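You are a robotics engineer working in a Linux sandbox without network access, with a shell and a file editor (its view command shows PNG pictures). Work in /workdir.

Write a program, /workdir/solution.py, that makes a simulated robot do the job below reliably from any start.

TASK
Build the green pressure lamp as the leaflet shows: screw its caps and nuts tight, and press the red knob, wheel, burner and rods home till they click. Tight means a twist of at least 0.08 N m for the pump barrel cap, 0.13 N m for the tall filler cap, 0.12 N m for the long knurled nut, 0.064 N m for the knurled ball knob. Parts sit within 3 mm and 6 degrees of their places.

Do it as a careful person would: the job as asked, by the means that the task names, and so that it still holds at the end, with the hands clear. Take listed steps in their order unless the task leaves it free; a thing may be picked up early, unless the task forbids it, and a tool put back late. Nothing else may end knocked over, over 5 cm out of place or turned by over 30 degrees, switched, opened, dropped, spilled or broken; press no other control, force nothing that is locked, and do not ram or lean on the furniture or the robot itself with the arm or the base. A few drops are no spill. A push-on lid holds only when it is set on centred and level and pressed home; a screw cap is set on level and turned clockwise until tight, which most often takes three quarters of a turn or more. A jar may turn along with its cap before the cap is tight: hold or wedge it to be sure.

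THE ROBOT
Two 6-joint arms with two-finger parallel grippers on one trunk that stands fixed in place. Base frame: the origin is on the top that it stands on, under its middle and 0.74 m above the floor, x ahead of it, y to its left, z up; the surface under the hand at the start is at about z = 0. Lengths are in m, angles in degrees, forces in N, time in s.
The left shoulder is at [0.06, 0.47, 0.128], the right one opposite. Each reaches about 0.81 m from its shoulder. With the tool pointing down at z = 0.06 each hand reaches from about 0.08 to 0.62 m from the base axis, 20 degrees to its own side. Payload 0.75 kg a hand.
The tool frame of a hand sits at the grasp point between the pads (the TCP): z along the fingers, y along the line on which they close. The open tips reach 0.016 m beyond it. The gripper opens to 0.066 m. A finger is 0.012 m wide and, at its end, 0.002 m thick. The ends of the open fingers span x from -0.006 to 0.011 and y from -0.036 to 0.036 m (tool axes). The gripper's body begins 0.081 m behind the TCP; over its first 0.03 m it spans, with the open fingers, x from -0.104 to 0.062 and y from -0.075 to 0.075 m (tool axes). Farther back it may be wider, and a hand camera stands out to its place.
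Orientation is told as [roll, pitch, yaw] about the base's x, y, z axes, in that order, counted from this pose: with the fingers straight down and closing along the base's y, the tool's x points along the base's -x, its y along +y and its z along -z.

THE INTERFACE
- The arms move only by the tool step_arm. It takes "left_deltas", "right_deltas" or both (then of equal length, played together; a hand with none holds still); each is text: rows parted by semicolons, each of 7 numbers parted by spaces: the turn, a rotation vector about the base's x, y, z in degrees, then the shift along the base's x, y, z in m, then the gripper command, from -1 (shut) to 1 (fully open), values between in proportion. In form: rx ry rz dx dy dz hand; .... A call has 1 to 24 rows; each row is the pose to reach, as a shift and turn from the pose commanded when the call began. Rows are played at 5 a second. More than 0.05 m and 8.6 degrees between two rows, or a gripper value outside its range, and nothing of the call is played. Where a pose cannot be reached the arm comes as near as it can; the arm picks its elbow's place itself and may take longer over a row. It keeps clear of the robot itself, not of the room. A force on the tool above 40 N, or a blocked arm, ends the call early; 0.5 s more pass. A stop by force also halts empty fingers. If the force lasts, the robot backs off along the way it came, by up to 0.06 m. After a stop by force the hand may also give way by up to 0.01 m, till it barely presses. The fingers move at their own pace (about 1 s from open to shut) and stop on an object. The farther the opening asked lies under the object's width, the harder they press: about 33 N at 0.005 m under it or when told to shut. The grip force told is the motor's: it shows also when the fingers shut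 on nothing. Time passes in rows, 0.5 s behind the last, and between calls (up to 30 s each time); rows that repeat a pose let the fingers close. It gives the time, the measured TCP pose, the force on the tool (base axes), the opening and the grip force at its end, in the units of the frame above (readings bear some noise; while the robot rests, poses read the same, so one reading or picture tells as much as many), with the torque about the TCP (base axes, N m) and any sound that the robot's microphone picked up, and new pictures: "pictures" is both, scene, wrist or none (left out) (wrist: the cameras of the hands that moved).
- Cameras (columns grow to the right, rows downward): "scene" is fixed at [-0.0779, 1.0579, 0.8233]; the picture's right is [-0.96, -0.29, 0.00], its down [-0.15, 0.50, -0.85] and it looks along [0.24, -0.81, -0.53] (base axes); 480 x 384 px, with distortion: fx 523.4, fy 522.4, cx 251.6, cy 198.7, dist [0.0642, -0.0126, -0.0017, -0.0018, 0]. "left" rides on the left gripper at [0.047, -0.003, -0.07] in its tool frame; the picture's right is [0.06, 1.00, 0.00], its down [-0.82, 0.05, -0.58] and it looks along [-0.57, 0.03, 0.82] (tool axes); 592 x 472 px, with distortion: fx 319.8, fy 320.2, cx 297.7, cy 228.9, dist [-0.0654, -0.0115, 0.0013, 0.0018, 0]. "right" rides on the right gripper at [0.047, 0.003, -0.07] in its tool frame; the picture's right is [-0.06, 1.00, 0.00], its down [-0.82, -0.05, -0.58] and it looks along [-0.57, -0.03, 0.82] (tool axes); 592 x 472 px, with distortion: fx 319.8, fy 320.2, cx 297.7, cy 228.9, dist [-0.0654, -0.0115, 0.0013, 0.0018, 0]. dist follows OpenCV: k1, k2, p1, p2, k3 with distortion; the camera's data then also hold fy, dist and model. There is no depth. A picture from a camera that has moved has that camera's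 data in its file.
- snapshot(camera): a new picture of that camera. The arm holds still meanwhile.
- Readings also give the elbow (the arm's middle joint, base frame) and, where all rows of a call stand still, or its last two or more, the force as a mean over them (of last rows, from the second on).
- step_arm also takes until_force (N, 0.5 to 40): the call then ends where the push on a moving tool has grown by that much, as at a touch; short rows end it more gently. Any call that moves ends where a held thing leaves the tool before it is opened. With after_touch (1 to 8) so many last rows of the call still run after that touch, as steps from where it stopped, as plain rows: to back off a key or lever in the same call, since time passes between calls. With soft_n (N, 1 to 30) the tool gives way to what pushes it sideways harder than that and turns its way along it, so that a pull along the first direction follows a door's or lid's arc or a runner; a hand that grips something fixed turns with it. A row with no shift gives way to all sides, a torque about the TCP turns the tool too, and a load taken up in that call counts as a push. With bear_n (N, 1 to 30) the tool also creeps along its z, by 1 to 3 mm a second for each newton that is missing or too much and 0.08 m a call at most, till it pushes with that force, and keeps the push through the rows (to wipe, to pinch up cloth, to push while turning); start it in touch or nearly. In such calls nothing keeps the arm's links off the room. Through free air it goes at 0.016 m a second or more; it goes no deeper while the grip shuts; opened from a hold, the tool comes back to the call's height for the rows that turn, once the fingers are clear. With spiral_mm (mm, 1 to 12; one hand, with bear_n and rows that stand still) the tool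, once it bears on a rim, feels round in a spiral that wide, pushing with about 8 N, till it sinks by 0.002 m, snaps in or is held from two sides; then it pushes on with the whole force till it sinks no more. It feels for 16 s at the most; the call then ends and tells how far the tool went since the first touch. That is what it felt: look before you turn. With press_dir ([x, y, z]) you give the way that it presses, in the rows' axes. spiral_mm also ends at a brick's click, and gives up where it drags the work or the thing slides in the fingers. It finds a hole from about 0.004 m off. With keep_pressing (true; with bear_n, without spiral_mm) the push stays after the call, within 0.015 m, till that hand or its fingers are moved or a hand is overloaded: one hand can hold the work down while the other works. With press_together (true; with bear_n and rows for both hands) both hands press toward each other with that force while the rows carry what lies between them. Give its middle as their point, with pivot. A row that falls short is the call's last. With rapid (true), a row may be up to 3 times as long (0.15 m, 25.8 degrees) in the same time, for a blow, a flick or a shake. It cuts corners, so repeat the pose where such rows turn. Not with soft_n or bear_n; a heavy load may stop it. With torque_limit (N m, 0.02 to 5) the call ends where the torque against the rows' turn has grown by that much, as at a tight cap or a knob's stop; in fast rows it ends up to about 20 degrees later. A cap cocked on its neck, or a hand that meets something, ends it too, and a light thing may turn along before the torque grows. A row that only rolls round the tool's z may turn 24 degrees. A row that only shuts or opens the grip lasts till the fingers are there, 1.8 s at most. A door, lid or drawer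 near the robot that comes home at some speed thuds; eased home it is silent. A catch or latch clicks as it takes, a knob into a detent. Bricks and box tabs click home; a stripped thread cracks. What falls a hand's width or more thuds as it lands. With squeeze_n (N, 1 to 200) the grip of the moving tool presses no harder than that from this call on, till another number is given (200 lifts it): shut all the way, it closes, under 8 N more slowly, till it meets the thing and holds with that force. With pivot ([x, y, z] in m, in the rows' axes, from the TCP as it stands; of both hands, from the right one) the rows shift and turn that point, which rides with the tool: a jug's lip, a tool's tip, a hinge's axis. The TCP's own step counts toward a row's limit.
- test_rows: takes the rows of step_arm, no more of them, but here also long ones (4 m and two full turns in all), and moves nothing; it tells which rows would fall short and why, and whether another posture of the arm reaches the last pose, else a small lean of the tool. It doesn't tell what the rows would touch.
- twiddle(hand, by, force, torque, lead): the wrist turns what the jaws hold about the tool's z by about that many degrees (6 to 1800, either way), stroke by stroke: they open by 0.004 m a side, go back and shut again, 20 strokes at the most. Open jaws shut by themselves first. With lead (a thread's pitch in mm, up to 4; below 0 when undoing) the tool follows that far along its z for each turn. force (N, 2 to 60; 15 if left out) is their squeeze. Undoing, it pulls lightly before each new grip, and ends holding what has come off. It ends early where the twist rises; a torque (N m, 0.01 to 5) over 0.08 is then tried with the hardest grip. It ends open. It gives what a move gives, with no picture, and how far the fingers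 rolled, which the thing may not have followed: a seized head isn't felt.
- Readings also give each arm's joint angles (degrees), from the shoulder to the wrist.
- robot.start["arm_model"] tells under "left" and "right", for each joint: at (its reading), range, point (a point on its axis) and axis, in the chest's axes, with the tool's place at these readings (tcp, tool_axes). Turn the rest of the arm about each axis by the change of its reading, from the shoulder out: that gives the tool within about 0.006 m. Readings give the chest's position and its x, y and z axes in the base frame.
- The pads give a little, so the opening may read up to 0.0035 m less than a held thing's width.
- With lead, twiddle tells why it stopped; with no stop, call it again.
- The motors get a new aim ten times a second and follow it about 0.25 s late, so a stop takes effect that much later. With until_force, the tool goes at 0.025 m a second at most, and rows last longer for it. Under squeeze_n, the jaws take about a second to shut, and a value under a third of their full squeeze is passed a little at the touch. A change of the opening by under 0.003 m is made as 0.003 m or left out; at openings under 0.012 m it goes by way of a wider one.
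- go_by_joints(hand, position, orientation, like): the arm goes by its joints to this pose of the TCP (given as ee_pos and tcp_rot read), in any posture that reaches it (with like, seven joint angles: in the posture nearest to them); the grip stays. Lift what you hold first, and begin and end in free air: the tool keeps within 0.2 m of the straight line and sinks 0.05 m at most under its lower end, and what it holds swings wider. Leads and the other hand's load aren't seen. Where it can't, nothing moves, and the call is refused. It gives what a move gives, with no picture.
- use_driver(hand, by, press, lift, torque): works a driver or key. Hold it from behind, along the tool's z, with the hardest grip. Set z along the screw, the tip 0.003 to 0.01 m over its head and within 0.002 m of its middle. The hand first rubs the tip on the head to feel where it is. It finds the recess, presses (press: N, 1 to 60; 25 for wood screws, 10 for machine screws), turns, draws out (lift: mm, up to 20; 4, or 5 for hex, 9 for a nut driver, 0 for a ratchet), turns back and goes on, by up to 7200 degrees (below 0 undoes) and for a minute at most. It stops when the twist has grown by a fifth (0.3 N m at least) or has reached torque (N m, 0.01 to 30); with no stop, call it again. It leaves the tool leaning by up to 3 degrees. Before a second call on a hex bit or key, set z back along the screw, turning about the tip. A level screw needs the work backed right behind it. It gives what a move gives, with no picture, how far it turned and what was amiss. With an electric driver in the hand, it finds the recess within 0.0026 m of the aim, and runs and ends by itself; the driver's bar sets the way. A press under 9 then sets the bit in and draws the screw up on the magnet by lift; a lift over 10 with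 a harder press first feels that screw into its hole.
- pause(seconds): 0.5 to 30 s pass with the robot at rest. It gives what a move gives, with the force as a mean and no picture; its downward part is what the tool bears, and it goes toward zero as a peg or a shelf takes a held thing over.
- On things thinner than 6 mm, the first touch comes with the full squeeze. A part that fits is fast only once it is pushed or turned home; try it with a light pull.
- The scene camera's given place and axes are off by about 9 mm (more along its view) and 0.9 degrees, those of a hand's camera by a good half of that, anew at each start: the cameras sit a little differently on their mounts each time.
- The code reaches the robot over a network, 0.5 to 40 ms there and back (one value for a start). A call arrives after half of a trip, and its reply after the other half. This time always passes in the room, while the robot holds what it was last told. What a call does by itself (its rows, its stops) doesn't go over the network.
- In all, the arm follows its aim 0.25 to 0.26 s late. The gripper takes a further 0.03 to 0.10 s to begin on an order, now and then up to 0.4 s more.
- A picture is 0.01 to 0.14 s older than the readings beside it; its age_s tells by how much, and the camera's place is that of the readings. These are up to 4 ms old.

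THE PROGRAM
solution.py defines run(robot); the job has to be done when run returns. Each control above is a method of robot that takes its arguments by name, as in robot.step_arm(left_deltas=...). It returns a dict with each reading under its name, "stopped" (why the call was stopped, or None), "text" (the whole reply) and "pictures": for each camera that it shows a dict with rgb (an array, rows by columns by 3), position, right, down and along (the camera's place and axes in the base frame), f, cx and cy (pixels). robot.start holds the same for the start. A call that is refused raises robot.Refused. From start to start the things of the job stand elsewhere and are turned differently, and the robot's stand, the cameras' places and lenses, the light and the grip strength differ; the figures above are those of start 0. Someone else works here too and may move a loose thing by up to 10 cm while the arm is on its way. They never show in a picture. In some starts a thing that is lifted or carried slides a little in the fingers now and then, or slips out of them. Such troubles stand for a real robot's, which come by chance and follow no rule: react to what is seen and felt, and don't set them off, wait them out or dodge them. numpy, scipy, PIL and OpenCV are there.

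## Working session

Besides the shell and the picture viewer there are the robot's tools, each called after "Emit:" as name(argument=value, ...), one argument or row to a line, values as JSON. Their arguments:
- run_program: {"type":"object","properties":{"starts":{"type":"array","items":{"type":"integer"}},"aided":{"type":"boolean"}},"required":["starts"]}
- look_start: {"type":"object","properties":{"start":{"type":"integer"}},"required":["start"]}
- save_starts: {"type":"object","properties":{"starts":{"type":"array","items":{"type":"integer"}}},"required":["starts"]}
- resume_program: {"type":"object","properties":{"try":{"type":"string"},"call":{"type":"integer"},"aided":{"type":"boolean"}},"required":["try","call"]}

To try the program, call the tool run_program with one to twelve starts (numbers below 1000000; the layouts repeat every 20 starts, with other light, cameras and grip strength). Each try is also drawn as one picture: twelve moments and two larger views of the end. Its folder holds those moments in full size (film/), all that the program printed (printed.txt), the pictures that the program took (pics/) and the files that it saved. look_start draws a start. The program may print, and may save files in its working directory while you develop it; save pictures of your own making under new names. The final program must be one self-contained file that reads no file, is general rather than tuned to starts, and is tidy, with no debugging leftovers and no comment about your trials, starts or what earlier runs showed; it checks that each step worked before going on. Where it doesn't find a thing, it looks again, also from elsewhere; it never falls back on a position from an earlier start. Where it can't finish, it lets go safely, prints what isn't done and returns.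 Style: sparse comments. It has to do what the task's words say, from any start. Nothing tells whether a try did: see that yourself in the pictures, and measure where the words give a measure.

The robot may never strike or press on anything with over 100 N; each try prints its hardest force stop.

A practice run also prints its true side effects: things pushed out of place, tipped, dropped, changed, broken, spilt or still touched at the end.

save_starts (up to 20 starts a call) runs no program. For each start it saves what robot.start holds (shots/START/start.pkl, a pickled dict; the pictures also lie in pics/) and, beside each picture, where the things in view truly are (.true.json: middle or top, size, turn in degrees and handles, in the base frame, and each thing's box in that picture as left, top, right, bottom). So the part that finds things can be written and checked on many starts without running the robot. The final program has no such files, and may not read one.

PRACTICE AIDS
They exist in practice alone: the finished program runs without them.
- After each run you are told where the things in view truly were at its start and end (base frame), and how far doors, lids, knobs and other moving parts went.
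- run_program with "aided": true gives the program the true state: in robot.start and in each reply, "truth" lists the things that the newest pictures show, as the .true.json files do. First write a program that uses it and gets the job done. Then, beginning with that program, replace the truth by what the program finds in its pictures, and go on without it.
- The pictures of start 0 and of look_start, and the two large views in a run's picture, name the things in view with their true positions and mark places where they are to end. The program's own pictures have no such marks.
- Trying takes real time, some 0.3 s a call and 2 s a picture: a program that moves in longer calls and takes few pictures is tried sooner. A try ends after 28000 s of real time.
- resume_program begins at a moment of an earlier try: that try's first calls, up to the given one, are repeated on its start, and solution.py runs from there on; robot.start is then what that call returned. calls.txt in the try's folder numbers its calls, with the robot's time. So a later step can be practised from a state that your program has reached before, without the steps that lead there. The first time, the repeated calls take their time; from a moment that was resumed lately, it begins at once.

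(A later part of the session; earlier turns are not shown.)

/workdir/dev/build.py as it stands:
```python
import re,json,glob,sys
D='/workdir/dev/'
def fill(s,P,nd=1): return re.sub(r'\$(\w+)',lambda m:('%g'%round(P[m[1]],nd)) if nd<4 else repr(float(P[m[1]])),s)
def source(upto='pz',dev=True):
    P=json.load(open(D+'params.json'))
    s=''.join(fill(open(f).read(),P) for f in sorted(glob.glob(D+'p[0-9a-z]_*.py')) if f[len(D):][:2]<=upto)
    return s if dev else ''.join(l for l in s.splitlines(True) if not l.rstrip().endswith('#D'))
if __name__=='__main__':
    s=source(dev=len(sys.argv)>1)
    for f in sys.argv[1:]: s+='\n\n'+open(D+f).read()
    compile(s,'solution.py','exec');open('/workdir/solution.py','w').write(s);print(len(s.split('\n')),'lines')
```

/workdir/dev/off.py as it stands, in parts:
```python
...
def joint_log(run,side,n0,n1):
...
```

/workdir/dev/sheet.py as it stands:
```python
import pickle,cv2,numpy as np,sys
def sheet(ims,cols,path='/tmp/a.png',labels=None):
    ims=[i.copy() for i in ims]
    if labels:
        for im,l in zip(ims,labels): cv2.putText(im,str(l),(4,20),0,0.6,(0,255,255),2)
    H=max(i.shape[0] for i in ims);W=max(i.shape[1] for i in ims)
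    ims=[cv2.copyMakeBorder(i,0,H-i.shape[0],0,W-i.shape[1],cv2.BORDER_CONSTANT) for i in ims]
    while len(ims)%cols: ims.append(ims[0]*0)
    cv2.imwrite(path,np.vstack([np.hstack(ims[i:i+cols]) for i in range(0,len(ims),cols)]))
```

```bash
cd /workdir/dev; cat p9_grasp.py pa_hands.py; cat exp4.py
```

```text
# ---------------------------------------------------------------- the leaflet (millimetres and degrees)

class Step:
    """How a part is gripped and where it goes.

    The fingers close on width, radius away from the part's axis, and reach down to the height low. The seat is
    given from the tank's foot. On its way there the part passes gates: at each, a height on its own axis (the
    mouth) meets a point of another thing. The part looks the same after a turn by period (0: after any turn).
    """

    def __init__(self, name, how, seat, gates, width, low, radius=0.0, period=0, twist=0.0, side='right'):
        self.name, self.how, self.seat, self.side = name, how, spot(*seat), side
        self.gates = [(mouth * MM, guide, np.array(point) * MM) for mouth, guide, point in gates]
        self.width, self.low, self.radius = width * MM, low * MM, radius * MM
        self.period, self.twist = period, twist


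def rod_step(k, at):
    return Step(f'rod {k + 1}', 'press', (*at, 108), [(0, 'plate', (*at, 12.8))], 5.9, 50, side='left')


STEPS = [
    Step('plunger', 'set', (0, -58, 33), [(0, 'tank', (0, -58, 76))], 5.9, 47),
    Step('pump cap', 'screw', (0, -58, 64), [(0, 'plunger', (0, 0, 64.6)), (11, 'plunger', (0, 0, 64.6)),
                                             (0, 'tank', (0, -58, 76))], 27, 3.5, twist=0.08),
    Step('knob', 'press', (0, -58, 90), [(0, 'plunger', (0, 0, 64.6))], 19.6, 3.5),
    Step('strainer', 'set', (0, 58, 66.7), [(0, 'tank', (0, 58, 79.7))], 20.9, 14.5),
    Step('wheel', 'press', (-58, 0, 76), [(0, 'tank', (-58, 0, 84))], 28.3, 3.5),
    Step('filler cap', 'screw', (0, 58, 68), [(0, 'strainer', (0, 0, 20.1)), (0, 'tank', (0, 58, 79.7))], 29, 8,
         twist=0.13),
    Step('collar', 'set', (0, 0, 61), [(0, 'tank', (0, 0, 126)), (0, 'tank', (0, 0, 92))], 1.9, 32, 39.1, side='left'),
    Step('plate', 'set', (0, 0, 107), [(0, 'tank', (0, 0, 126))], 14.8, 3.8, 58.1, 360, side='left'),
    Step('baffle', 'set', (0, 0, 109.5), [(0, 'tank', (0, 0, 126))], 25.7, 3.8, period=360, side='left'),
    Step('generator', 'set', (-27, 0, 114.4), [(0, 'tank', (-27, 0, 126))], 5.7, 52),
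    Step('nut', 'screw', (-27, 0, 114), [(0, 'generator', (0, 0, 82)), (26, 'generator', (0, 0, 82)),
                                         (0, 'tank', (-27, 0, 127))], 20.6, 15, twist=0.12),
    Step('burner', 'press', (0, 0, 112.4), [(0, 'tank', (0, 0, 123.1))], 5.9, 101, period=360),
    *[rod_step(k, at) for k, at in enumerate(BOSSES)],
    Step('globe', 'set', (0, 0, 109.5), [(0, 'burner', (0, 0, 156.7)), (0, 'plate', (0, 0, 105)),
                                         (0, 'plate', (0, 0, 8.5))], 2.6, 84, 47.8),
    Step('ring', 'drop', (0, 0, 194.5), [(0, 'burner', (0, 0, 156.7)), (0, 'globe', (0, 0, 99))], 2.1, 4, 51.8, 90,
         side='left'),
    Step('hood', 'set', (0, 0, 200), [(0, 'burner', (0, 0, 156.7)), (46, 'burner', (0, 0, 156.7))], 58, 37),
    Step('ball', 'screw', (0, 0, 254), [(0, 'burner', (0, 0, 156.7))], 25, 5, twist=0.064),
]


# ---------------------------------------------------------------- choosing grasps

LEANS, TURNS = np.arange(-170, 181, 10) * DEG, np.arange(24) * 15 * DEG
PAD, DEPTH, TIP = np.array([2.5, 0, 9.8]) * MM, 5.5 * MM, 5.1 * MM
PLAY = 4 * MM


def grasps(step):
    """The tool's poses in the part's frame, by lean, wall and turn."""
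    lean, wall, turn = np.meshgrid(LEANS, (-1, 1) if step.radius else (0,), TURNS, indexing='ij')
    R = spins(Z, turn) @ spins(Y, np.pi - lean)
    height = step.low + np.maximum(DEPTH * np.cos(lean) + TIP * np.abs(np.sin(lean)), 3 * MM)
    return frames(height[..., None] * Z + wall[..., None] * step.radius * R[..., 1] - R @ PAD, R)


def rate(room, T, lifts, opening):
    """The cost of each tool pose, reached from above; infinite where it cannot be had. Also gives the postures."""
    shape, T = T.shape[:-2], T.reshape(-1, 4, 4)
    Q = np.array([room.arm.solve(frames(T[:, :3, 3] + lift * Z, T[:, :3, :3])) for lift in lifts])
    cost = strain(Q).max(0) + (np.arccos(-T[:, 2, 2].clip(-1, 1)) / (45 * DEG)) ** 2 + 3 * T[:, 2, 1] ** 2
    cost[(T[:, 2, 2] > -0.15) | (np.abs(T[:, 2, 1]) > 0.6) | ~(np.ptp(Q, axis=0).max(1) < 70 * DEG)] = np.inf
    tightest = np.full(len(T), 1.0)
    for postures in Q:
        k = np.flatnonzero(np.isfinite(cost) & (tightest > 1.2 * MM))
        tightest[k] = np.minimum(tightest[k], room.margins(postures[k], opening))
    cost += np.where(tightest > 1.2 * MM, 4 * np.exp(-np.abs(tightest) / (3 * MM)), np.inf)
    return cost.reshape(shape), Q[0].reshape(*shape, 6)


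def sweeps(cost, Q):
    """For each grasp of a cap: the cost of the best clockwise stroke that begins with it, and its angle."""
    worst, best, angle = cost, np.full(cost.shape, np.inf), np.zeros(cost.shape)
    for n in range(1, 13):
        smooth = np.abs(np.roll(Q, n, -2) - np.roll(Q, n - 1, -2)).max(-1) < 40 * DEG
        worst = np.maximum(worst, np.where(smooth, np.roll(cost, n, -1), np.inf))
        better = worst + 8 / n < best
        best, angle = np.where(better, worst + 8 / n, best), np.where(better, n * 15 * DEG, angle)
    return best, angle


def headroom(step, part):
    """How far the hand has to rise to be clear of the part."""
    return max(0.035, apply(part.T, part.cloud)[:, 2].max() - apply(part.T, Z * step.low)[2] + 0.018)


def pick_costs(arm, step, part):
    if not step.period and abs(part.T[2, 2]) < 0.7:
        part.local = part.local @ spot(0, 0, 0, np.arctan2(part.T[2, 1], part.T[2, 0]) / DEG)
    room = Room(arm, [arm.other], [part, arm.world.board])
    cost = rate(room, part.T @ grasps(step), headroom(step, part) * np.array([0, 0.4, 1]), step.width + 2.5 * PLAY)[0]
    if step.name == 'plate':
        cost[..., np.arange(24) % 6 != 3] = np.inf
    return cost


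class Plan:
    """A grasp that serves both to take a part and to put it at one of the targets."""

    def __init__(self, arm, step, part, picks, targets, lift, period, screw=False):
        self.arm, self.lift, self.angle = arm, lift, 0.0
        G, ghost = grasps(step), part.at(targets[0])
        room = Room(arm, [arm.other, part], [ghost] * (len(targets) == 1))
        T = np.array(targets)[:, None, None, None] @ G
        T[:, ~np.isfinite(picks).any(-1)] = np.nan
        places, Q = rate(room, T, np.linspace(0, lift, 2 + int(lift / 0.04)), step.width + 2 * PLAY)
        if screw:
            places, angles_ = sweeps(places + (np.abs(LEANS) > 0)[:, None, None], Q)
        link = np.where((np.subtract.outer(np.arange(24), np.arange(24)) * 15) % (period or 15), np.inf, 0)
        total = picks[..., None] + places[..., None, :] + link
        k, lean, wall, first, second = np.unravel_index(total.argmin(), total.shape)
        self.cost, self.grasp = total.min(), G[lean, wall, first]
        self.target = T[k, lean, wall, second] @ inv(self.grasp)
        if screw:
            self.angle = angles_[k, lean, wall, second]
        say('  plan', step.name, arm.side, 'cost %.1f = %.1f + %.1f' % (self.cost, picks[lean, wall, first], places[k, lean, wall, second]), 'lean %.0f turn %.0f>%.0f wall %d stroke %.0f' % (LEANS[lean] / DEG, first * 15, second * 15, wall, self.angle / DEG), Q[k, lean, wall, second] / DEG)  #D

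    def postures(self):
        """Postures that the arm takes at the target, the hovering one first."""
        poses = [shifted(self.target, h * Z) for h in np.linspace(self.lift, 0, 2 + int(self.lift / 0.04))]
        poses += [self.target @ frame(R=rot(-Z * a)) for a in np.arange(self.angle, 0, -30 * DEG)]
        return list(self.arm.solve(np.array(poses) @ self.grasp))


def watch(arm, part, T, postures):
    """Brings the idle arm to where it sees the part at T from the side, clear of the other arm's postures."""
    worker = arm.other
    hand = worker.solve(T @ inv(part.local)) if part is worker.held else postures[1]
    hand = worker.posed(hand)[0]
    marks = apply(T, part.outline[RANDOM.integers(len(part.outline), size=40)])
    target = marks.mean(0)
    scene = [t for t in arm.world.things.values() if t is not part] + [Thing('hand', HAND, hand)]
    scene += [finger.at(hand @ frame(k * Y * 0.008)) for finger, k in zip(worker.fingers, (-1, 1))]
    Q, lines, far, roll = sights(arm, target, np.array([0.15, 0.19, 0.24]) + part.sizes.max() / 2, (12, 24, 36, 50))
    now = target - arm.camera()[:3, 3]
    Q, lines, far, roll = np.r_[Q, [arm.q]], np.r_[lines, [unit(now)]], np.r_[far, norm(now) - 0.05], np.r_[roll, 0]
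    cost = 1.2 * np.abs(lines @ unit(target - apply(hand, worker.mount[:3, 3]))) + 5 * far - lines[:, 2] + 0.15 * np.abs(roll)

    def suits(i):
        tool = arm.posed(Q[i])[0]
        camera = tool @ arm.mount
        c, own = apply(inv(camera), marks), [finger.at(tool @ finger.local) for finger in arm.fingers]
        depth = cast(scene + own, camera[:3, 3], unit(marks - camera[:3, 3]))[0]
        return ((depth > norm(c, axis=1)) & (np.abs(c[:, :2]) < c[:, 2:] * (0.7, 0.55)).all(1)).mean() > 0.45

    try:
        visit(arm, Q, cost, postures, suits)
    except Trouble:
        visit(arm, Q, cost, postures)


# ---------------------------------------------------------------- handling

def slippage(arm, shift, turn):
    """How a held part may have slid and swung between the pads."""
    L = lever(PAD - arm.held.local[:3, 3])
    return L @ spread(shift * np.array([1, 0.15, 1]), turn * np.array([0.3, 1, 0.3])) @ L.T


def track(view, part, *doubts):
    """Fits one part to a picture, with growing allowance for its having moved."""
    world, need = view.arm.world, enough(part.name)
    for cov in doubts:
        before = world.P.copy()
        world.blur(part, cov)
        if world.fit(view, [part], need) > need:
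            return True
        world.P = before
    return False


def observe(arm, part, *doubts):
    """Looks at a part with both cameras; returns how many of them found it."""
    found = 0
    for eye in (arm.other, arm):
        view = look(eye)
        if eye is not arm and part is arm.held:
            arm.world.fit(view, arm.fingers, 0.5, spread(0.2, 0.2))
        found += track(view, part, *[0.01 * doubts[0]] * found, *doubts)
    say('   observe', part.name, found, pose(part.T), 'local', pose(part.local))  #D
    return found


def take(arm, step, part, grasp):
    """Grips the part and lifts it."""
    world, rise = arm.world, headroom(step, part)
    travel(arm, arm.solve(shifted(part.T @ grasp, rise * Z)), min(step.width + 2.5 * PLAY, OPEN))
    if not track(look(arm), part, spread([1, 1, 0.2], 1), spread([4, 4, 0.5], 3)):
        raise Trouble(f'the {part.name} is not where it was')
    line(arm, shifted(part.T @ grasp, 14 * MM * Z))
    track(look(arm), part, spread(0.2, 0.2))
    steer(arm, shifted(part.T @ grasp, 8 * MM * Z), PAD, 2)
    steer(arm, part.T @ grasp, PAD, 3)
    arm.grip(0, squeeze_n=200)
    say('   gripped', pose(inv(part.T @ grasp) @ arm.T), 'opening %.1f' % (arm.opening / MM), arm.force)  #D
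    if not -4 * MM < arm.opening - step.width < 2.5 * MM:
        raise Trouble(f'the {part.name} is not between the fingers')
    local = inv(arm.T) @ part.T
    arm.held, part.firm = part, False
    part.local = shifted(local, -Y * apply(local, apply(grasp, PAD))[1])
    world.put(part.name, part.local, slippage(arm, 1, 2) + spread(0.2, 0.7), arm)
    line(arm, shifted(arm.T, rise * Z))


def relax(arm):
    """Takes the push out of the joints."""
    arm.send([chain(arm.q + arm.lag(arm.q)[0])[0]])
    arm.slack = np.zeros(6)


def release(arm, step, host=None):
    part = arm.held
    relax(arm)
    T = part.T
    arm.grip(step.width + 2 * PLAY)
    arm.held, part.firm = None, False
    arm.world.put(part.name, T if host is None else inv(host.T) @ T, spread(1, 2), host)


def sink(arm, depth):
    """Lowers the tool until it has gone that deep or meets something; returns how far it fell short."""
    bottom, owed = arm.T[2, 3] - depth, 0.0
    while arm.T[2, 3] > bottom + 0.5 * MM and owed < 4 * MM:
        before = arm.T
        stride = min(before[2, 3] - bottom + 0.5 * MM, 3 * MM if owed > 1.2 * MM or before[2, 3] - bottom < 0.02 else 8 * MM)
        line(arm, shifted(before, -stride * Z), 4 * MM)
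        owed = max(0.0, 0.85 * owed + stride - (before[2, 3] - arm.T[2, 3]))
        say('     sink %.1f owed %.1f' % (stride / MM, owed / MM), pose(arm.held.T), arm.force, (angles(arm.command) - arm.q) / DEG)  #D
    return arm.T[2, 3] - bottom


def seat_of(world, step):
    """The step's seat, turned as near as may be like the part."""
    seat, part = world.things['tank'].T @ step.seat, world.things[step.name]
    R = seat[:3, :3].T @ swing(part.T[:3, 2], seat[:3, 2]) @ part.T[:3, :3]
    yaw = np.arctan2(R[1, 0], R[0, 0]) / DEG
    return seat @ spot(0, 0, 0, step.period * round(yaw / step.period) if step.period else yaw)


def bring(arm, step):
    """Takes the held part through its gates and down onto its seat."""
    world, part = arm.world, arm.held

    def over(height):
        R = seat_of(world, step)[:3, :3]
        return frame(apply(world.things[guide].T, point) + (height - mouth) * Z, R) @ inv(part.local)

    for k, (mouth, guide, point) in enumerate(step.gates):
        for height in (9 * MM, 4 * MM):
            if arm.T[2, 3] - over(height)[2, 3] > 6 * MM:
                line(arm, over(height + 3 * MM), 8 * MM)
            if arm.T[2, 3] - over(height)[2, 3] > -1 * MM:
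                steer(arm, over(height), apply(part.local, mouth * Z), 2)
                if not observe(arm, part, slippage(arm, 0.5, 1), slippage(arm, 3, 6)):
                    raise Trouble(f'the {part.name} is not to be seen in the hand')
        steer(arm, over(1.5 * MM), apply(part.local, mouth * Z), 4)
        say('   gate', k, pose(part.T), 'off', (arm.T[:3, 3] - over(0)[:3, 3]) / MM)  #D
        if k + 1 < len(step.gates) and sink(arm, 4.5 * MM) > 1 * MM:
            raise Trouble(f'the {part.name} does not go on')
    sink(arm, part.T[2, 3] - seat_of(world, step)[2, 3] + 3 * MM)
    observe(arm, part, slippage(arm, 0.5, 1), slippage(arm, 3, 6))


def press(arm, step):
    world = arm.world
    world.sounds.clear()
    for _ in range(14):
        arm.send([shifted(arm.command, -2.5 * MM * Z)])
        say('     press', pose(arm.held.T), arm.force, arm.moment, (angles(arm.command) - arm.q) / DEG, world.sounds)  #D
        if 'click' in world.sounds or norm(arm.force) > 30:
            break
    observe(arm, arm.held, slippage(arm, 0.5, 1), slippage(arm, 3, 6))


def circle(arm, axis, angle, drop=0.0):
    """Turns the tool about the upright line through the point axis."""
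    turns = np.linspace(0, 1, 2 + int(abs(angle) / (3 * DEG)))
    T = np.array([frame(axis - s * drop * Z, rot(Z * s * angle)) @ shifted(arm.T, -axis) for s in turns])
    Q = arm.solve(T)
    if not np.isfinite(Q).all() or not arm.follow(Q - Q[0] + arm.q):
        raise Trouble(f'the {arm.side} arm cannot turn that far')


def screw(arm, step, angle):
    world, part = arm.world, arm.held
    grasp, tank = inv(part.local), world.things['tank']
    start = seat_of(world, step)
    for stroke in range(5):
        arm.grip(0, squeeze_n=10)
        for _ in range(int(angle / (45 * DEG) + 0.99)):
            circle(arm, seat_of(world, step)[:3, 3], -angle / int(angle / (45 * DEG) + 0.99), 0.3 * MM)
            say('     turn', pose(part.T), arm.force, 'Mz %.2f Mtool %.2f' % (arm.moment[2], arm.moment @ arm.reading[:3, 2]), (angles(arm.command) - arm.q) / DEG, 'op %.1f' % (arm.opening / MM), world.sounds)  #D
        release(arm, step, tank)
        track(look(arm.other), part, spread(0.5, 1))
        say('   stroke', stroke, pose(part.T))  #D
        circle(arm, seat_of(world, step)[:3, 3], angle)
        steer(arm, frame(np.r_[start[:2, 3], part.T[2, 3]], start[:3, :3]) @ grasp, PAD, 3)
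        arm.held = part
        world.put(part.name, inv(arm.T) @ part.T, spread(1, 2), arm)


def build_in(world, step):
    arm, part, tank = getattr(world, step.side), world.things[step.name], world.things['tank']
    seat = tank.T @ step.seat
    mouth, guide, point = step.gates[0]
    lift = apply(world.things[guide].T, point)[2] - mouth - seat[2, 3] + 18 * MM
    plan = Plan(arm, step, part, pick_costs(arm, step, part), [seat], lift, step.period, step.how == 'screw')
    if not np.isfinite(plan.cost):
        raise Trouble(f'no grasp serves for the {part.name}')
    pick = [arm.solve(shifted(part.T @ plan.grasp, h * Z)) for h in (0, headroom(step, part))]
    watch(arm.other, part, shifted(plan.target, min(lift - 18 * MM, 0.04) * Z), plan.postures() + pick)
    take(arm, step, part, plan.grasp)
    travel(arm, arm.solve(shifted(plan.target, lift * Z) @ inv(part.local)))
    if not observe(arm, part, slippage(arm, 1, 2), slippage(arm, 4, 8)):
        raise Trouble(f'the {part.name} is not to be seen in the hand')
    bring(arm, step)
    if step.how == 'press':
        press(arm, step)
    if step.how == 'screw':
        screw(arm, step, plan.angle)
    release(arm, step, tank)
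    line(arm, shifted(arm.T, min(headroom(step, part), lift) * Z))
    observe(arm, part, spread(0.5, 1), spread(3, 3))
    part.firm = True
def run(robot):
    world = begin(robot)
    names = {20: ['plunger', 'pump cap', 'knob'], 21: ['strainer', 'wheel', 'filler cap'], 28: ['collar', 'plate', 'baffle', 'generator']}[START]
    for n in names:
        say('STEP', n); build_in(world, STEP[n]); checkpoint(world, n)
run = wrap_run(run)
```

```bash
cd /workdir/dev; cat dbg.py off.py t_grasp.py
```

```text
# ---- development logging
import os, pickle, time, traceback, sys
np.set_printoptions(precision=2, suppress=True, linewidth=200)
START = int(os.getcwd().split('start')[-1]) if 'start' in os.getcwd() else -1
OUT, LOG = open('out.txt', 'w'), open('log.pkl', 'wb')
class Rec:
    def __init__(s, robot):
        s.r, s.start, s.Refused, s.n, s.clock = robot, robot.start, robot.Refused, 0, 0
    def __getattr__(s, name):
        def f(**k):
            try: r = getattr(s.r, name)(**k)
            except s.Refused as e:
                say('REFUSED', name, e); pickle.dump((name, k, str(e)), LOG); raise
            s.n += 1; s.clock = r.get('clock', s.clock)
            pickle.dump((name, k, {**r, 'pictures': {c: {a: b for a, b in p.items() if a != 'rgb'} for c, p in (r.get('pictures') or {}).items()}}), LOG); LOG.flush()
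            extra = [l for l in r.get('text', '').split('\n') if l and not l.startswith(('clock', 'left', 'right', 'chest'))]
            if name != 'snapshot' and (extra or r.get('stopped')): say('   >>', name, r.get('stopped'), '|'.join(extra)[:400])
            return r
        return f
REC = None
def say(*a): print('%d/%.0f' % (REC.n, REC.clock) if REC else '', *a, file=OUT, flush=True)
def pose(T): return '(%.1f %.1f %.1f|%.1f %.1f %.1f)' % (*T[:3, 3] / MM, *rotvec(T[:3, :3]) / DEG)
_fit = World.fit
def fit_logged(self, view, things, *a, **k):
    before = [t.T for t in things]; cam = view.arm.camera()
    q = _fit(self, view, things, *a, **k)
    if not hasattr(view, 'n'): view.n = REC.n
    say('  fit', view.arm.side[0], view.n, [t.name for t in things] if len(things) < 4 else len(things), '%.2f' % q, view.count, 'cam %.1f' % (norm(gap(cam, view.T)[:3]) / MM),
        ' '.join('%s %.1f' % (t.name, norm(gap(t.T, b)[:3]) / MM) for t, b in zip(things, before) if norm(gap(t.T, b)[:3]) > .5 * MM))
    pickle.dump(('fit', view.n, dict(side=view.arm.side, T=view.T, q=q, hand={a.side: (a.T, a.opening) for a in self.arms}, fitted=[t.name for t in things], things={n: t.T for n, t in self.things.items()})), LOG)
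    return q
World.fit = fit_logged
def wrap_run(f):
    def run(robot):
        global REC
        REC = Rec(robot); t0 = time.time()
        pickle.dump(('start', None, {**robot.start, 'pictures': {c: {a: b for a, b in p.items() if a != 'rgb'} for c, p in robot.start['pictures'].items()}}), LOG)
        try: f(REC)
        except Exception: say(traceback.format_exc())
        say('END wall %.0f cpu %.0f' % (time.time() - t0, time.process_time())); LOG.flush()
    return run
def report(world):
    import json, glob
    NAMES={'leather-cupped plunger':'plunger','fuel strainer':'strainer','perforated collar':'collar','burner plate':'plate','brass heat baffle':'baffle','straight generator':'generator','clean glass globe':'globe','frame top ring':'ring','green enamel hood':'hood','pump barrel cap':'pump cap','red pump knob':'knob','tall filler cap':'filler cap','black valve handwheel':'wheel','long knurled nut':'nut','twin-mantle burner':'burner'}
    tr = {NAMES.get(t['name']): np.array(t['centre']) for f in glob.glob(f'/workdir/shots/{START%20}/pics/*.true.json') for t in json.load(open(f))['things']}
    org = np.r_[tr['plate'][:2] - [.11, .175], 0]
    say('SURVEY', ' '.join('%s:%s' % (n, 'MISSING' if n not in world.things else '%.0f' % (norm(apply(world.things[n].T, (world.things[n].cloud.max(0) + world.things[n].cloud.min(0)) / 2) - tr[n] + org) / MM) if n in tr else pose(world.things[n].T)) for n in ZONES))

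import io, glob
class _P(pickle.Pickler):
    def persistent_id(s, o):
        if isinstance(o, Rec): return 'robot'
        if isinstance(o, type) and globals().get(o.__name__) is o and o.__module__ == Rec.__module__: return o.__name__
class _U(pickle.Unpickler):
    def persistent_load(s, k): return REC if k == 'robot' else globals()[k]
def checkpoint(world, tag):
    data = dict(P=world.P, members=[m.side if isinstance(m, Arm) else m.name for m in world.members],
                arms={a.side: {k: v for k, v in vars(a).items() if k not in ('world', 'other', 'fingers', 'held')} for a in world.arms},
                things={n: (t.local, None if t.parent is None else t.parent.name, t.slot, t.firm) for n, t in world.kit.items()}, known=list(world.things))
    pickle.dump(data, open('ck_%.1f.pkl' % REC.clock, 'wb')); say('CHECKPOINT', tag)
def restore(robot):
    f = sorted(glob.glob('/workdir/runs/*_start%d/ck_%.1f.pkl' % (START, robot.start['clock'])))[-1]
    d = pickle.load(open(f, 'rb')); world = World.__new__(World)
    world.robot, world.P, world.sounds = robot, d['P'], []
    world.board = Thing('board', SHAPES['board'])
    world.kit = {name: Thing(name, SHAPES[name.rstrip(' 1234')]) for name in ('tank', *PARTS)}
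    for n, (local, parent, slot, firm) in d['things'].items():
        t = world.kit[n]; t.local, t.parent, t.slot, t.firm = local, world.kit.get(parent), slot, firm
    world.things = {n: world.kit.get(n, world.board) for n in d['known']}
    world.arms = [Arm.__new__(Arm), Arm.__new__(Arm)]; world.left, world.right = world.arms
    for a, side, o in zip(world.arms, ('left', 'right'), world.arms[::-1]):
        vars(a).update(d['arms'][side]); a.world, a.other, a.held = world, o, None
        a.fingers = [Thing('finger', FINGERS[k], frame(k * Y * a.opening / 2), parent=a) for k in (-1, 1)]
    world.members = [getattr(world, n) if n in ('left', 'right') else world.kit[n] for n in d['members']]
    say('RESTORED', f); return world
def begin(robot):
    if robot.start['clock'] > 1: return restore(robot)
    world = World(robot); survey(world); report(world); checkpoint(world, 'survey'); return world
STEP = {s.name: s for s in STEPS}
import pickle,json,sys,os,time,glob
sys.path.insert(0,'/workdir/dev')
import build
say=lambda *a:None
def pose(T): return '(%.1f %.1f %.1f|%.1f %.1f %.1f)' % (*T[:3, 3] / MM, *rotvec(T[:3, :3]) / DEG)
exec(build.source())
from sheet import sheet
if os.path.exists('/tmp/a.png'): os.remove('/tmp/a.png')
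np.set_printoptions(precision=2,suppress=True,linewidth=200)
class Fake:
    def __init__(s,start): s.start=start;s.now=start
    def step_arm(s,**k): return s.now
    def snapshot(s,camera): return s.now
def draw(view,E,k=1,crop=None,col=(255,0,255),gam=.8):
    im=(255*(view.rgb[:,:,::-1].clip(0,255)/255)**gam).astype(np.uint8)
    im=cv2.resize(im,None,fx=k,fy=k,interpolation=cv2.INTER_CUBIC)
    if E is not None:
        u,v=view.pixels(E.uv)
        for a,b in zip((u+.5)*k-.5,(v+.5)*k-.5): cv2.circle(im,(int(a*16),int(b*16)),int(11 if k<3 else 18),col,-1,cv2.LINE_AA,4)
    if crop is not None:
        c=np.array(view.pixels(view.project(np.array([crop[0]]))))[:,0]*k; h=crop[1]
        im=cv2.getRectSubPix(im,(2*h,2*h),(float(c[0]),float(c[1])))
    return im[::-1,::-1]
NAMES={'leather-cupped plunger':'plunger','fuel strainer':'strainer','perforated collar':'collar','burner plate':'plate','brass heat baffle':'baffle','straight generator':'generator','clean glass globe':'globe','frame top ring':'ring','green enamel hood':'hood','pump barrel cap':'pump cap','red pump knob':'knob','tall filler cap':'filler cap','black valve handwheel':'wheel','long knurled nut':'nut','twin-mantle burner':'burner','frame rod':'rod'}
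def truth_of(st):
    o={}
    for f in glob.glob(f'/workdir/shots/{st%20}/pics/*.true.json'):
        j=json.load(open(f))
        for t in (j if isinstance(j,list) else j.get('things',j.get('truth'))): o[NAMES.get(t['name'],t['name'])]=t
    return o
def origin(tr): return np.array([tr['plate']['centre'][0]-.110,tr['plate']['centre'][1]-.175,0])
def load_log(run):
    d=glob.glob(f'/workdir/runs/{run}')[0];f=open(d+'/log.pkl','rb');L=[]
    try:
        while 1: L.append(pickle.load(f))
    except (EOFError,pickle.UnpicklingError): pass
    calls={};fits={};n=0
    for a,b,c in L:
        if a=='start': calls[0]=('start',{},c)
        elif a=='fit': fits.setdefault(b,[]).append(c)
        elif a!='note' and not isinstance(c,str): n+=1;calls[n]=(a,b,c)
    return d,calls,fits
def pic(d,calls,n,cam=None):
    P=calls[n][2]['pictures'];cam=cam or list(P)[0]
    k=sum(cam in calls[i][2]['pictures'] for i in range(n))
    F=sorted(glob.glob(f'{d}/pics/*_{cam}.png'),key=lambda f:int(os.path.basename(f).split('_')[0]))
    return {**P[cam],'rgb':cv2.imread(F[k])[:,:,::-1]}
def logged_view(d,calls,fits,n,k=-1):
    f=fits[n][k];v=View(pic(d,calls,n),f['T'],(4.78,.235,-.415));v.n=n;v.side=f['side']
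    v.things={m:Thing(m,SHAPES[m.rstrip(' 1234')],T) for m,T in f['things'].items()}
    v.fingers=[Thing('finger',FINGERS[s],T@frame(s*Y*o/2)) for T,o in f['hand'].values() for s in(-1,1)]
    v.scene=[*v.things.values(),*v.fingers];v.fitted=f['fitted'];return v
def show(items,cols=3,k=1,crop=None,only=None,plain=False):
    ims=[];lab=[]
    for run,ns in items:
        d,calls,fits=load_log(run)
        for n in ns:
            if n in fits:
                v=logged_view(d,calls,fits,n);th=[t for t in v.scene if only is None or t.name in only]
                c=None if crop is None else ((apply(v.things[crop[0]].T,np.array(crop[1])*MM) if isinstance(crop[0],str) else np.array(crop[1])*MM),crop[2])
                if plain: ims.append(draw(v,None,k,c));lab.append(n)
                ims.append(draw(v,Edges(v,th,v.scene,4),k,c))
            else: ims.append(pic(d,calls,n)['rgb'][::-1,::-1,::-1])
            lab.append(f'{run[-3:]} {n}')
    sheet(ims,cols,labels=lab)
class Replay:
    def __init__(s,run):
        s.d,s.calls,s.fits=load_log(run);s.n=0;s.start=s.calls[0][2]
    def next_view(s,w):
        while s.n+1 in s.calls:
            a,k,r=s.calls[s.n+1]
            if a=='snapshot':
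                v=w.snap(w.left if k['camera']=='left' else w.right);v.n=s.n;return v
            w.call('step_arm')
    def step_arm(s,**k): s.n+=1;return s.calls[s.n][2]
    def snapshot(s,camera): s.n+=1;return {'pictures':{camera:pic(s.d,s.calls,s.n)}}
def joint_log(run,side,n0,n1):
    d,calls,fits=load_log(run)
    rb=Fake(calls[0][2]);w=World(rb);a=getattr(w,side);cmd=None;D=[]
    for n in range(1,n1+1):
        name,k,r=calls[n]
        if name=='snapshot': continue
        if name=='go_by_joints' and k['hand']==side: cmd=shifted(read_pose(k['position'],k['orientation']),-a.shoulder)
        elif k.get(side+'_deltas') and cmd is not None:
            R=np.array(k[side+'_deltas'].split(';')[-1].split(),float);cmd=nudge(cmd,np.r_[R[3:6],R[:3]*DEG])
        else: continue
        a.read(r)
        if cmd is not None and n>=n0:
            T,J=jacobian(a.q);D.append(np.r_[n,(angles(cmd)-a.q)/DEG,J.T@np.r_[a.force,a.moment],a.force,a.reading[2,3]*1e3,a.q/DEG,r[side+'_grip_force']])
    return np.array(D)
from t_plan import *
import sys
say=lambda *a:print(*a)
import off; off.say=say
def full(st):
    rb,w=mkworld(st);tr=truth_of(st);o=origin(tr)
    for n,T in HOMES.items(): w.put(n,T,spread(1,1))
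    for n in ZONES:
        if n in('burner',): continue
        c=np.array(tr[n]['centre'])-o if n in tr else np.array([-.15,-.06,0])
        if n=='nut': c=np.array([-.1,-.2,0])
        w.put(n,frame(np.r_[c[:2],floor(c)]),spread(1,1))
    return rb,w
if __name__=='__main__':
  for st in map(int,sys.argv[1:]):
    rb,w=full(st);tank=w.things['tank'];print('START',st)
    for step in STEPS:
        t0=time.time()
        arm,part=getattr(w,step.side),w.things[step.name];seat=tank.T@step.seat
        mouth,guide,point=step.gates[0]
        lift=apply(w.things[guide].T,point)[2]-mouth-seat[2,3]+18*MM
        p=Plan(arm,step,part,pick_costs(arm,step,part),[seat],lift,step.period,step.how=='screw')
        w.put(step.name,step.seat,spread(1,1),tank)
        #print('      %.1fs'%(time.time()-t0))
```

```bash
cd /workdir/dev; ls ../runs | tail -5; cat > an1.py <<'E'
from off import *
D=joint_log('010_start21','right',60,135)
dq=np.diff(D[:,17:23],axis=0)
for r,d in zip(D[1:],dq):
    print('%3d'%r[0],' '.join('%6.2f/%5.2f'%(a,b) for a,b in zip(d,r[1:7])),'F %5.1f %5.1f %5.1f z %.1f'%tuple(r[13:17]))
E
OMP_NUM_THREADS=1 python an1.py
```

```text
009_start15
009_start18
010_start20
010_start21
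010_start28
 63  -0.00/-0.03  -0.08/-1.40   0.14/-0.59   0.03/ 0.01  -0.17/ 0.15   0.03/ 0.03 F   0.5   0.9   0.7 z -16.3
 64  -0.01/-0.02  -0.01/-1.39   0.01/-0.60  -0.16/ 0.17  -0.00/ 0.15  -0.03/ 0.05 F   0.7   3.3   0.7 z -16.4
 65  -0.05/ 0.04  -0.32/-2.72  -5.09/-1.38   0.03/-0.36   5.39/ 0.46   1.00/ 0.38 F   0.0   0.6  -4.0 z 13.4
 69 -46.43/ 0.10 -48.67/-1.36  83.46/ 0.14  -5.53/ 0.01 -13.54/-0.16  72.66/ 0.56 F   6.3   0.7  -0.7 z -61.1
 71   1.16/ 0.29   1.14/ 0.29   3.17/ 0.17  -0.51/-0.03  -6.15/-0.48   1.40/ 0.06 F   0.7  -0.5   3.4 z -80.3
 73   0.68/ 0.32   0.58/ 0.41   1.04/-0.08  -0.80/-0.04  -2.32/-0.23   0.53/ 0.46 F   1.3  -1.7   3.9 z -87.4
 74  -0.01/ 0.46   0.26/ 0.14   0.02/-0.10  -0.05/-0.13  -0.20/-0.25   0.30/ 0.81 F  -0.6  -0.4   2.9 z -88.6
 75   0.46/ 0.14   1.03/ 0.19   0.31/ 0.06  -0.26/ 0.12  -1.53/-0.33   1.09/-0.06 F   0.4  -0.5   3.7 z -94.3
 76  -0.00/ 0.14   0.05/ 0.14   0.23/ 0.05   0.03/-0.07  -0.37/-0.18  -0.22/ 0.16 F   0.6   1.2   3.3 z -95.4
 77   0.00/ 0.14   0.07/ 0.07   0.01/ 0.09   0.00/-0.25  -0.02/-0.15  -0.00/ 0.16 F  -0.4  -0.4   3.4 z -95.7
 78   0.01/ 0.13   0.04/ 0.03   0.02/ 0.07  -0.02/-0.22  -0.05/-0.10   0.01/ 0.15 F   1.0   0.4   8.1 z -95.9
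 79   0.05/ 0.07  -5.36/-1.15  -3.30/-1.11  -0.41/-0.14   8.00/ 0.67   0.59/ 0.25 F   1.0   0.4  -5.9 z -60.0
 80  45.63/ 0.31  46.02/-0.19 -76.32/-1.10   5.99/-0.13  29.80/-0.09  31.92/ 0.51 F  -5.4  -8.8  -2.1 z 5.7
 83   0.50/ 0.38  -0.28/-3.05   2.17/ 0.22  -1.10/-0.18  -2.14/-0.33   0.18/ 0.63 F   6.8   9.9   0.1 z -3.9
 84   0.18/ 0.27  -0.39/-2.95   0.21/ 0.32  -0.14/-0.05  -0.30/-0.53   0.60/ 0.03 F   6.9   9.4   1.3 z -1.7
 85   0.03/ 0.24  -0.16/-2.79   0.34/ 0.22  -0.05/-0.12  -0.41/-0.49  -0.80/-0.11 F   7.0  10.2   0.9 z -2.1
 88   0.05/ 0.20  -0.05/-2.74   1.13/ 0.17  -0.13/-0.10  -1.47/-0.43  -0.47/ 0.14 F   7.8   8.9   1.0 z -7.7
 89  -0.28/-0.14  -0.22/-2.52   0.60/-0.31   0.66/ 0.08  -0.59/ 0.07   0.01/ 0.13 F   4.8   6.6   0.1 z -8.5
 92  -0.11/-0.15  -0.01/-2.50   0.26/-0.14   0.06/ 0.23  -0.39/-0.01  -0.03/ 0.16 F   5.4   9.6   1.5 z -9.7
 93  -0.01/-0.14  -0.03/-2.47   0.27/-0.21   0.00/ 0.36  -0.14/ 0.03   0.02/ 0.14 F   6.1  10.2   1.7 z -10.9
 94  -0.02/-0.13  -0.03/-2.44   0.06/-0.27   0.02/ 0.50  -0.08/ 0.07  -0.01/ 0.15 F   7.2   9.3   0.7 z -10.9
 95  -0.02/-0.11  -0.01/-2.43   0.00/-0.28   0.40/ 0.28  -0.00/ 0.04   0.28/-0.12 F   3.4   5.7  -1.6 z -10.6
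 96  -0.07/-0.05  -0.00/ 0.02   0.16/-0.02   0.21/ 0.08  -0.21/-0.26  -0.16/-0.05 F   1.8  -0.8   5.9 z -11.3
 97  -0.03/-0.02   0.44/-0.32   0.38/ 0.02   0.01/ 0.08  -0.51/-0.26  -0.24/ 0.11 F   0.9   1.0   3.0 z -17.1
 98  -0.06/ 0.04  -0.01/-0.21   0.12/ 0.30   0.10/-0.02  -0.17/-0.58  -0.09/ 0.12 F   1.8   0.6  11.8 z -17.6
 99  -0.01/ 0.05  -0.19/ 0.08   0.50/ 0.20   0.15/-0.16  -0.55/-0.53   0.00/ 0.03 F   2.4   1.4  17.0 z -18.5
102   0.01/ 0.04  -0.11/ 0.29   0.21/ 0.32  -0.03/-0.12  -0.26/-0.69  -0.01/-0.05 F   2.8   0.8  18.8 z -18.6
103  -0.01/ 0.05  -0.11/ 0.49   0.18/ 0.45   0.04/-0.15  -0.23/-0.86  -0.06/-0.07 F   2.3   0.1  18.5 z -18.6
104  -0.06/ 0.11  -0.27/ 0.86   0.53/ 0.25   0.12/-0.26  -0.59/-0.67  -0.21/ 0.06 F   1.4  -0.7  21.1 z -18.9
105   0.01/ 0.10  -0.00/ 0.96   0.02/ 0.53   0.00/-0.24  -0.06/-1.02   0.00/-0.03 F   0.7  -2.5  22.4 z -19.0
106  -0.02/ 0.12  -0.15/ 1.22   0.44/ 0.40   0.08/-0.31  -0.43/-1.00  -0.24/ 0.13 F   0.0  -2.5  22.1 z -19.9
107   0.01/ 0.11  -0.11/ 1.44   0.22/ 0.47  -0.00/-0.29  -0.30/-1.10  -0.06/ 0.11 F   0.6  -3.0  24.4 z -20.1
108  -0.01/ 0.12  -0.01/ 1.56   0.08/ 0.69   0.01/-0.29  -0.13/-1.37  -0.01/ 0.04 F  -1.0  -5.3  24.7 z -20.4
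109   0.00/ 0.11   0.03/ 1.65   0.24/ 0.74   0.01/-0.29  -0.36/-1.40  -0.13/ 0.08 F  -1.7  -5.1  25.2 z -21.9
110  -0.02/ 0.13  -0.03/ 1.79   0.41/ 0.61   0.00/-0.28  -0.59/-1.21  -0.15/ 0.15 F  -0.7  -4.6  24.2 z -23.8
111  -0.02/ 0.15   0.01/ 1.91   0.25/ 0.64   0.06/-0.32  -0.33/-1.27  -0.24/ 0.30 F  -1.6  -6.7  25.1 z -25.1
112   0.02/ 0.13  -0.04/ 2.07   0.25/ 0.66  -0.01/-0.29  -0.28/-1.38  -0.06/ 0.28 F  -2.3  -7.2  25.1 z -26.1
113  -0.01/ 0.14   0.04/ 2.17   0.24/ 0.69   0.03/-0.30  -0.42/-1.35  -0.18/ 0.39 F  -3.3  -8.3  24.7 z -27.6
114  -0.01/ 0.14   0.08/ 2.22   0.22/ 0.73  -0.00/-0.28  -0.30/-1.43  -0.18/ 0.49 F  -3.8  -8.3  23.5 z -29.5
115  -0.02/ 0.16   0.27/ 2.09   0.35/ 0.63   0.09/-0.35  -0.55/-1.27  -0.08/ 0.49 F   0.2  -4.2  31.6 z -33.6
118   0.02/-0.02  -0.01/-1.33  -0.01/-0.44  -0.04/ 0.08  -0.02/-0.00   0.11/-0.02 F  -0.1   0.9  -0.2 z -33.5
119   0.04/-0.06  -0.06/-1.28  -0.02/-0.42  -0.06/ 0.15  -0.08/ 0.08   0.03/-0.05 F   0.6   1.2   0.3 z -32.9
120   0.02/-0.07  -0.76/-2.69  -3.51/-0.89  -0.27/ 0.12   4.17/ 0.37   0.81/ 0.15 F   0.1   0.9  -4.2 z -8.2
124 -18.94/-0.13 -37.36/-0.02  63.16/-0.01   1.68/-0.12 -31.82/-0.03 -114.34/ 0.08 F   0.4   0.9   3.2 z -55.8
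126   3.71/ 0.30   1.47/ 0.02   2.89/ 0.05  -6.55/-0.50  -6.36/-0.32   7.20/ 0.33 F   0.3  -1.4   3.5 z -76.9
128   0.30/ 0.15   0.69/ 0.27   0.58/-0.25  -0.74/ 0.03  -1.50/ 0.06   0.17/ 0.16 F   0.9   0.2   3.9 z -82.6
129   0.25/ 0.02   0.17/ 0.15   0.06/-0.31  -0.19/ 0.22  -0.04/-0.04   0.93/-0.33 F  -0.5  -1.2   1.5 z -83.8
130   0.03/-0.02   1.09/ 0.26   0.12/-0.15  -0.00/ 0.21  -1.27/-0.16  -0.12/-0.19 F  -1.1   0.2   3.5 z -89.4
131  -0.03/ 0.01   0.21/ 0.16   0.11/-0.06   0.09/ 0.07  -0.27/-0.11  -0.16/-0.04 F  -0.4   1.4   3.3 z -90.8
132  -0.02/ 0.03   0.00/ 0.16   0.04/-0.02   0.02/-0.03  -0.01/-0.10  -0.02/-0.02 F  -1.0   0.8   2.9 z -91.0
133   0.01/ 0.02   0.01/ 0.15   0.01/-0.03   0.00/-0.03  -0.01/-0.09   0.00/-0.02 F   0.2   0.9   5.9 z -91.1
134   0.12/-0.04  -4.35/-1.78  -3.62/-0.71  -0.77/ 0.18   7.88/ 0.13   1.21/-0.38 F   0.3   0.0  -5.5 z -55.4
135  14.33/ 0.02  54.96/-0.13 -97.81/-1.46   3.64/ 0.07  44.41/ 0.67 -12.92/-0.28 F  -8.0 -12.6  -4.6 z 13.7
```

```bash
cd /workdir/runs; grep -h ">>" 010_start*/out.txt | cut -c1-330 | head; cat ../dev/t_plan.py | head -30; tail -5 010_start21/printed.txt; ls 010_start21
```

```text
106/117    >> step_arm None heard: snap
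95/106    >> step_arm stopped in row 5 (left hand): the held thing left the tool; the commanded pose is now the measured one stopped in row 5 (left hand): the held thing left the tool; the commanded pose is now the measured one
from off import *
class Sim:
    """ideal robot"""
    def __init__(s,start): s.start=start;s.now=dict(start);s.w=None;s.rows=0;s.calls=0
    def step_arm(s,**k):
        for a in s.w.arms:
            r=k.get(a.side+'_deltas')
            if r:
                R=np.array([[float(v) for v in x.split()] for x in r.split(';')]);s.rows+=len(R);s.calls+=1
                assert len(R)<=24 and np.isfinite(R).all()
                T=nudge(a.command,np.r_[R[-1,3:6],R[-1,:3]*DEG]);q=angles(T);q=q-a.lag(q)[0];T=shifted(chain(q)[0],a.shoulder)
                s.now[a.side+'_ee_pos']=T[:3,3];s.now[a.side+'_tcp_rot']=Rotation.from_matrix(T[:3,:3]@np.diag([-1.,1,-1])).as_euler('xyz',degrees=True)
                s.now[a.side+'_joint angles']=np.insert(q*a.signs/DEG,2,0);s.now[a.side+'_opening']=(R[-1,6]+1)/2*OPEN
        s.now['stopped']=None;s.now['text']='';return s.now
def mkworld(st):
    rb=Sim(pickle.load(open(f'../shots/{st}/start.pkl','rb')));w=World(rb);rb.w=w
    org=origin(truth_of(st))
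    for a in w.arms: a.errors[:2]=-org[:2];a.correct(a.errors,0)
    w.put('tank',spot(0,0,12),spread([.7,.7,.1],[.1,.1,1]))
    return rb,w
if __name__=='__main__':
  for st in(0,14,1,7):
    rb,w=mkworld(st)
    for arm,t,way,sl,far in[(w.left,(0,30,60),-60,55,.3),(w.right,(0,-40,60),60,55,.3),(w.right,(-30,-300,20),20,70,.28),(w.right,(-30,-300,20),-40,60,.28),(w.right,(110,-220,20),20,55,.32),(w.right,(-150,-150,10),70,65,.28),(w.left,(0,260,20),-30,65,.3)]:
        t0=time.time();aim(arm,np.array(t)*MM,way,sl,far)
        d=np.array(t)*MM-arm.camera()[:3,3]
        print(st,arm.side,arm.q/DEG,arm.T[:3,3]*1e3,'%.0f %.0f %.0f'%(np.arctan2(d[1],d[0])/DEG,np.arcsin(-d[2]/norm(d))/DEG,norm(d)*1e3),rb.rows,'%.2fs'%(time.time()-t0))
calls.txt
ck_126.5.pkl
ck_224.2.pkl
ck_35.3.pkl
ck_80.7.pkl
film
film.png
log.pkl
out.txt
pics
printed.txt
solution.py
```

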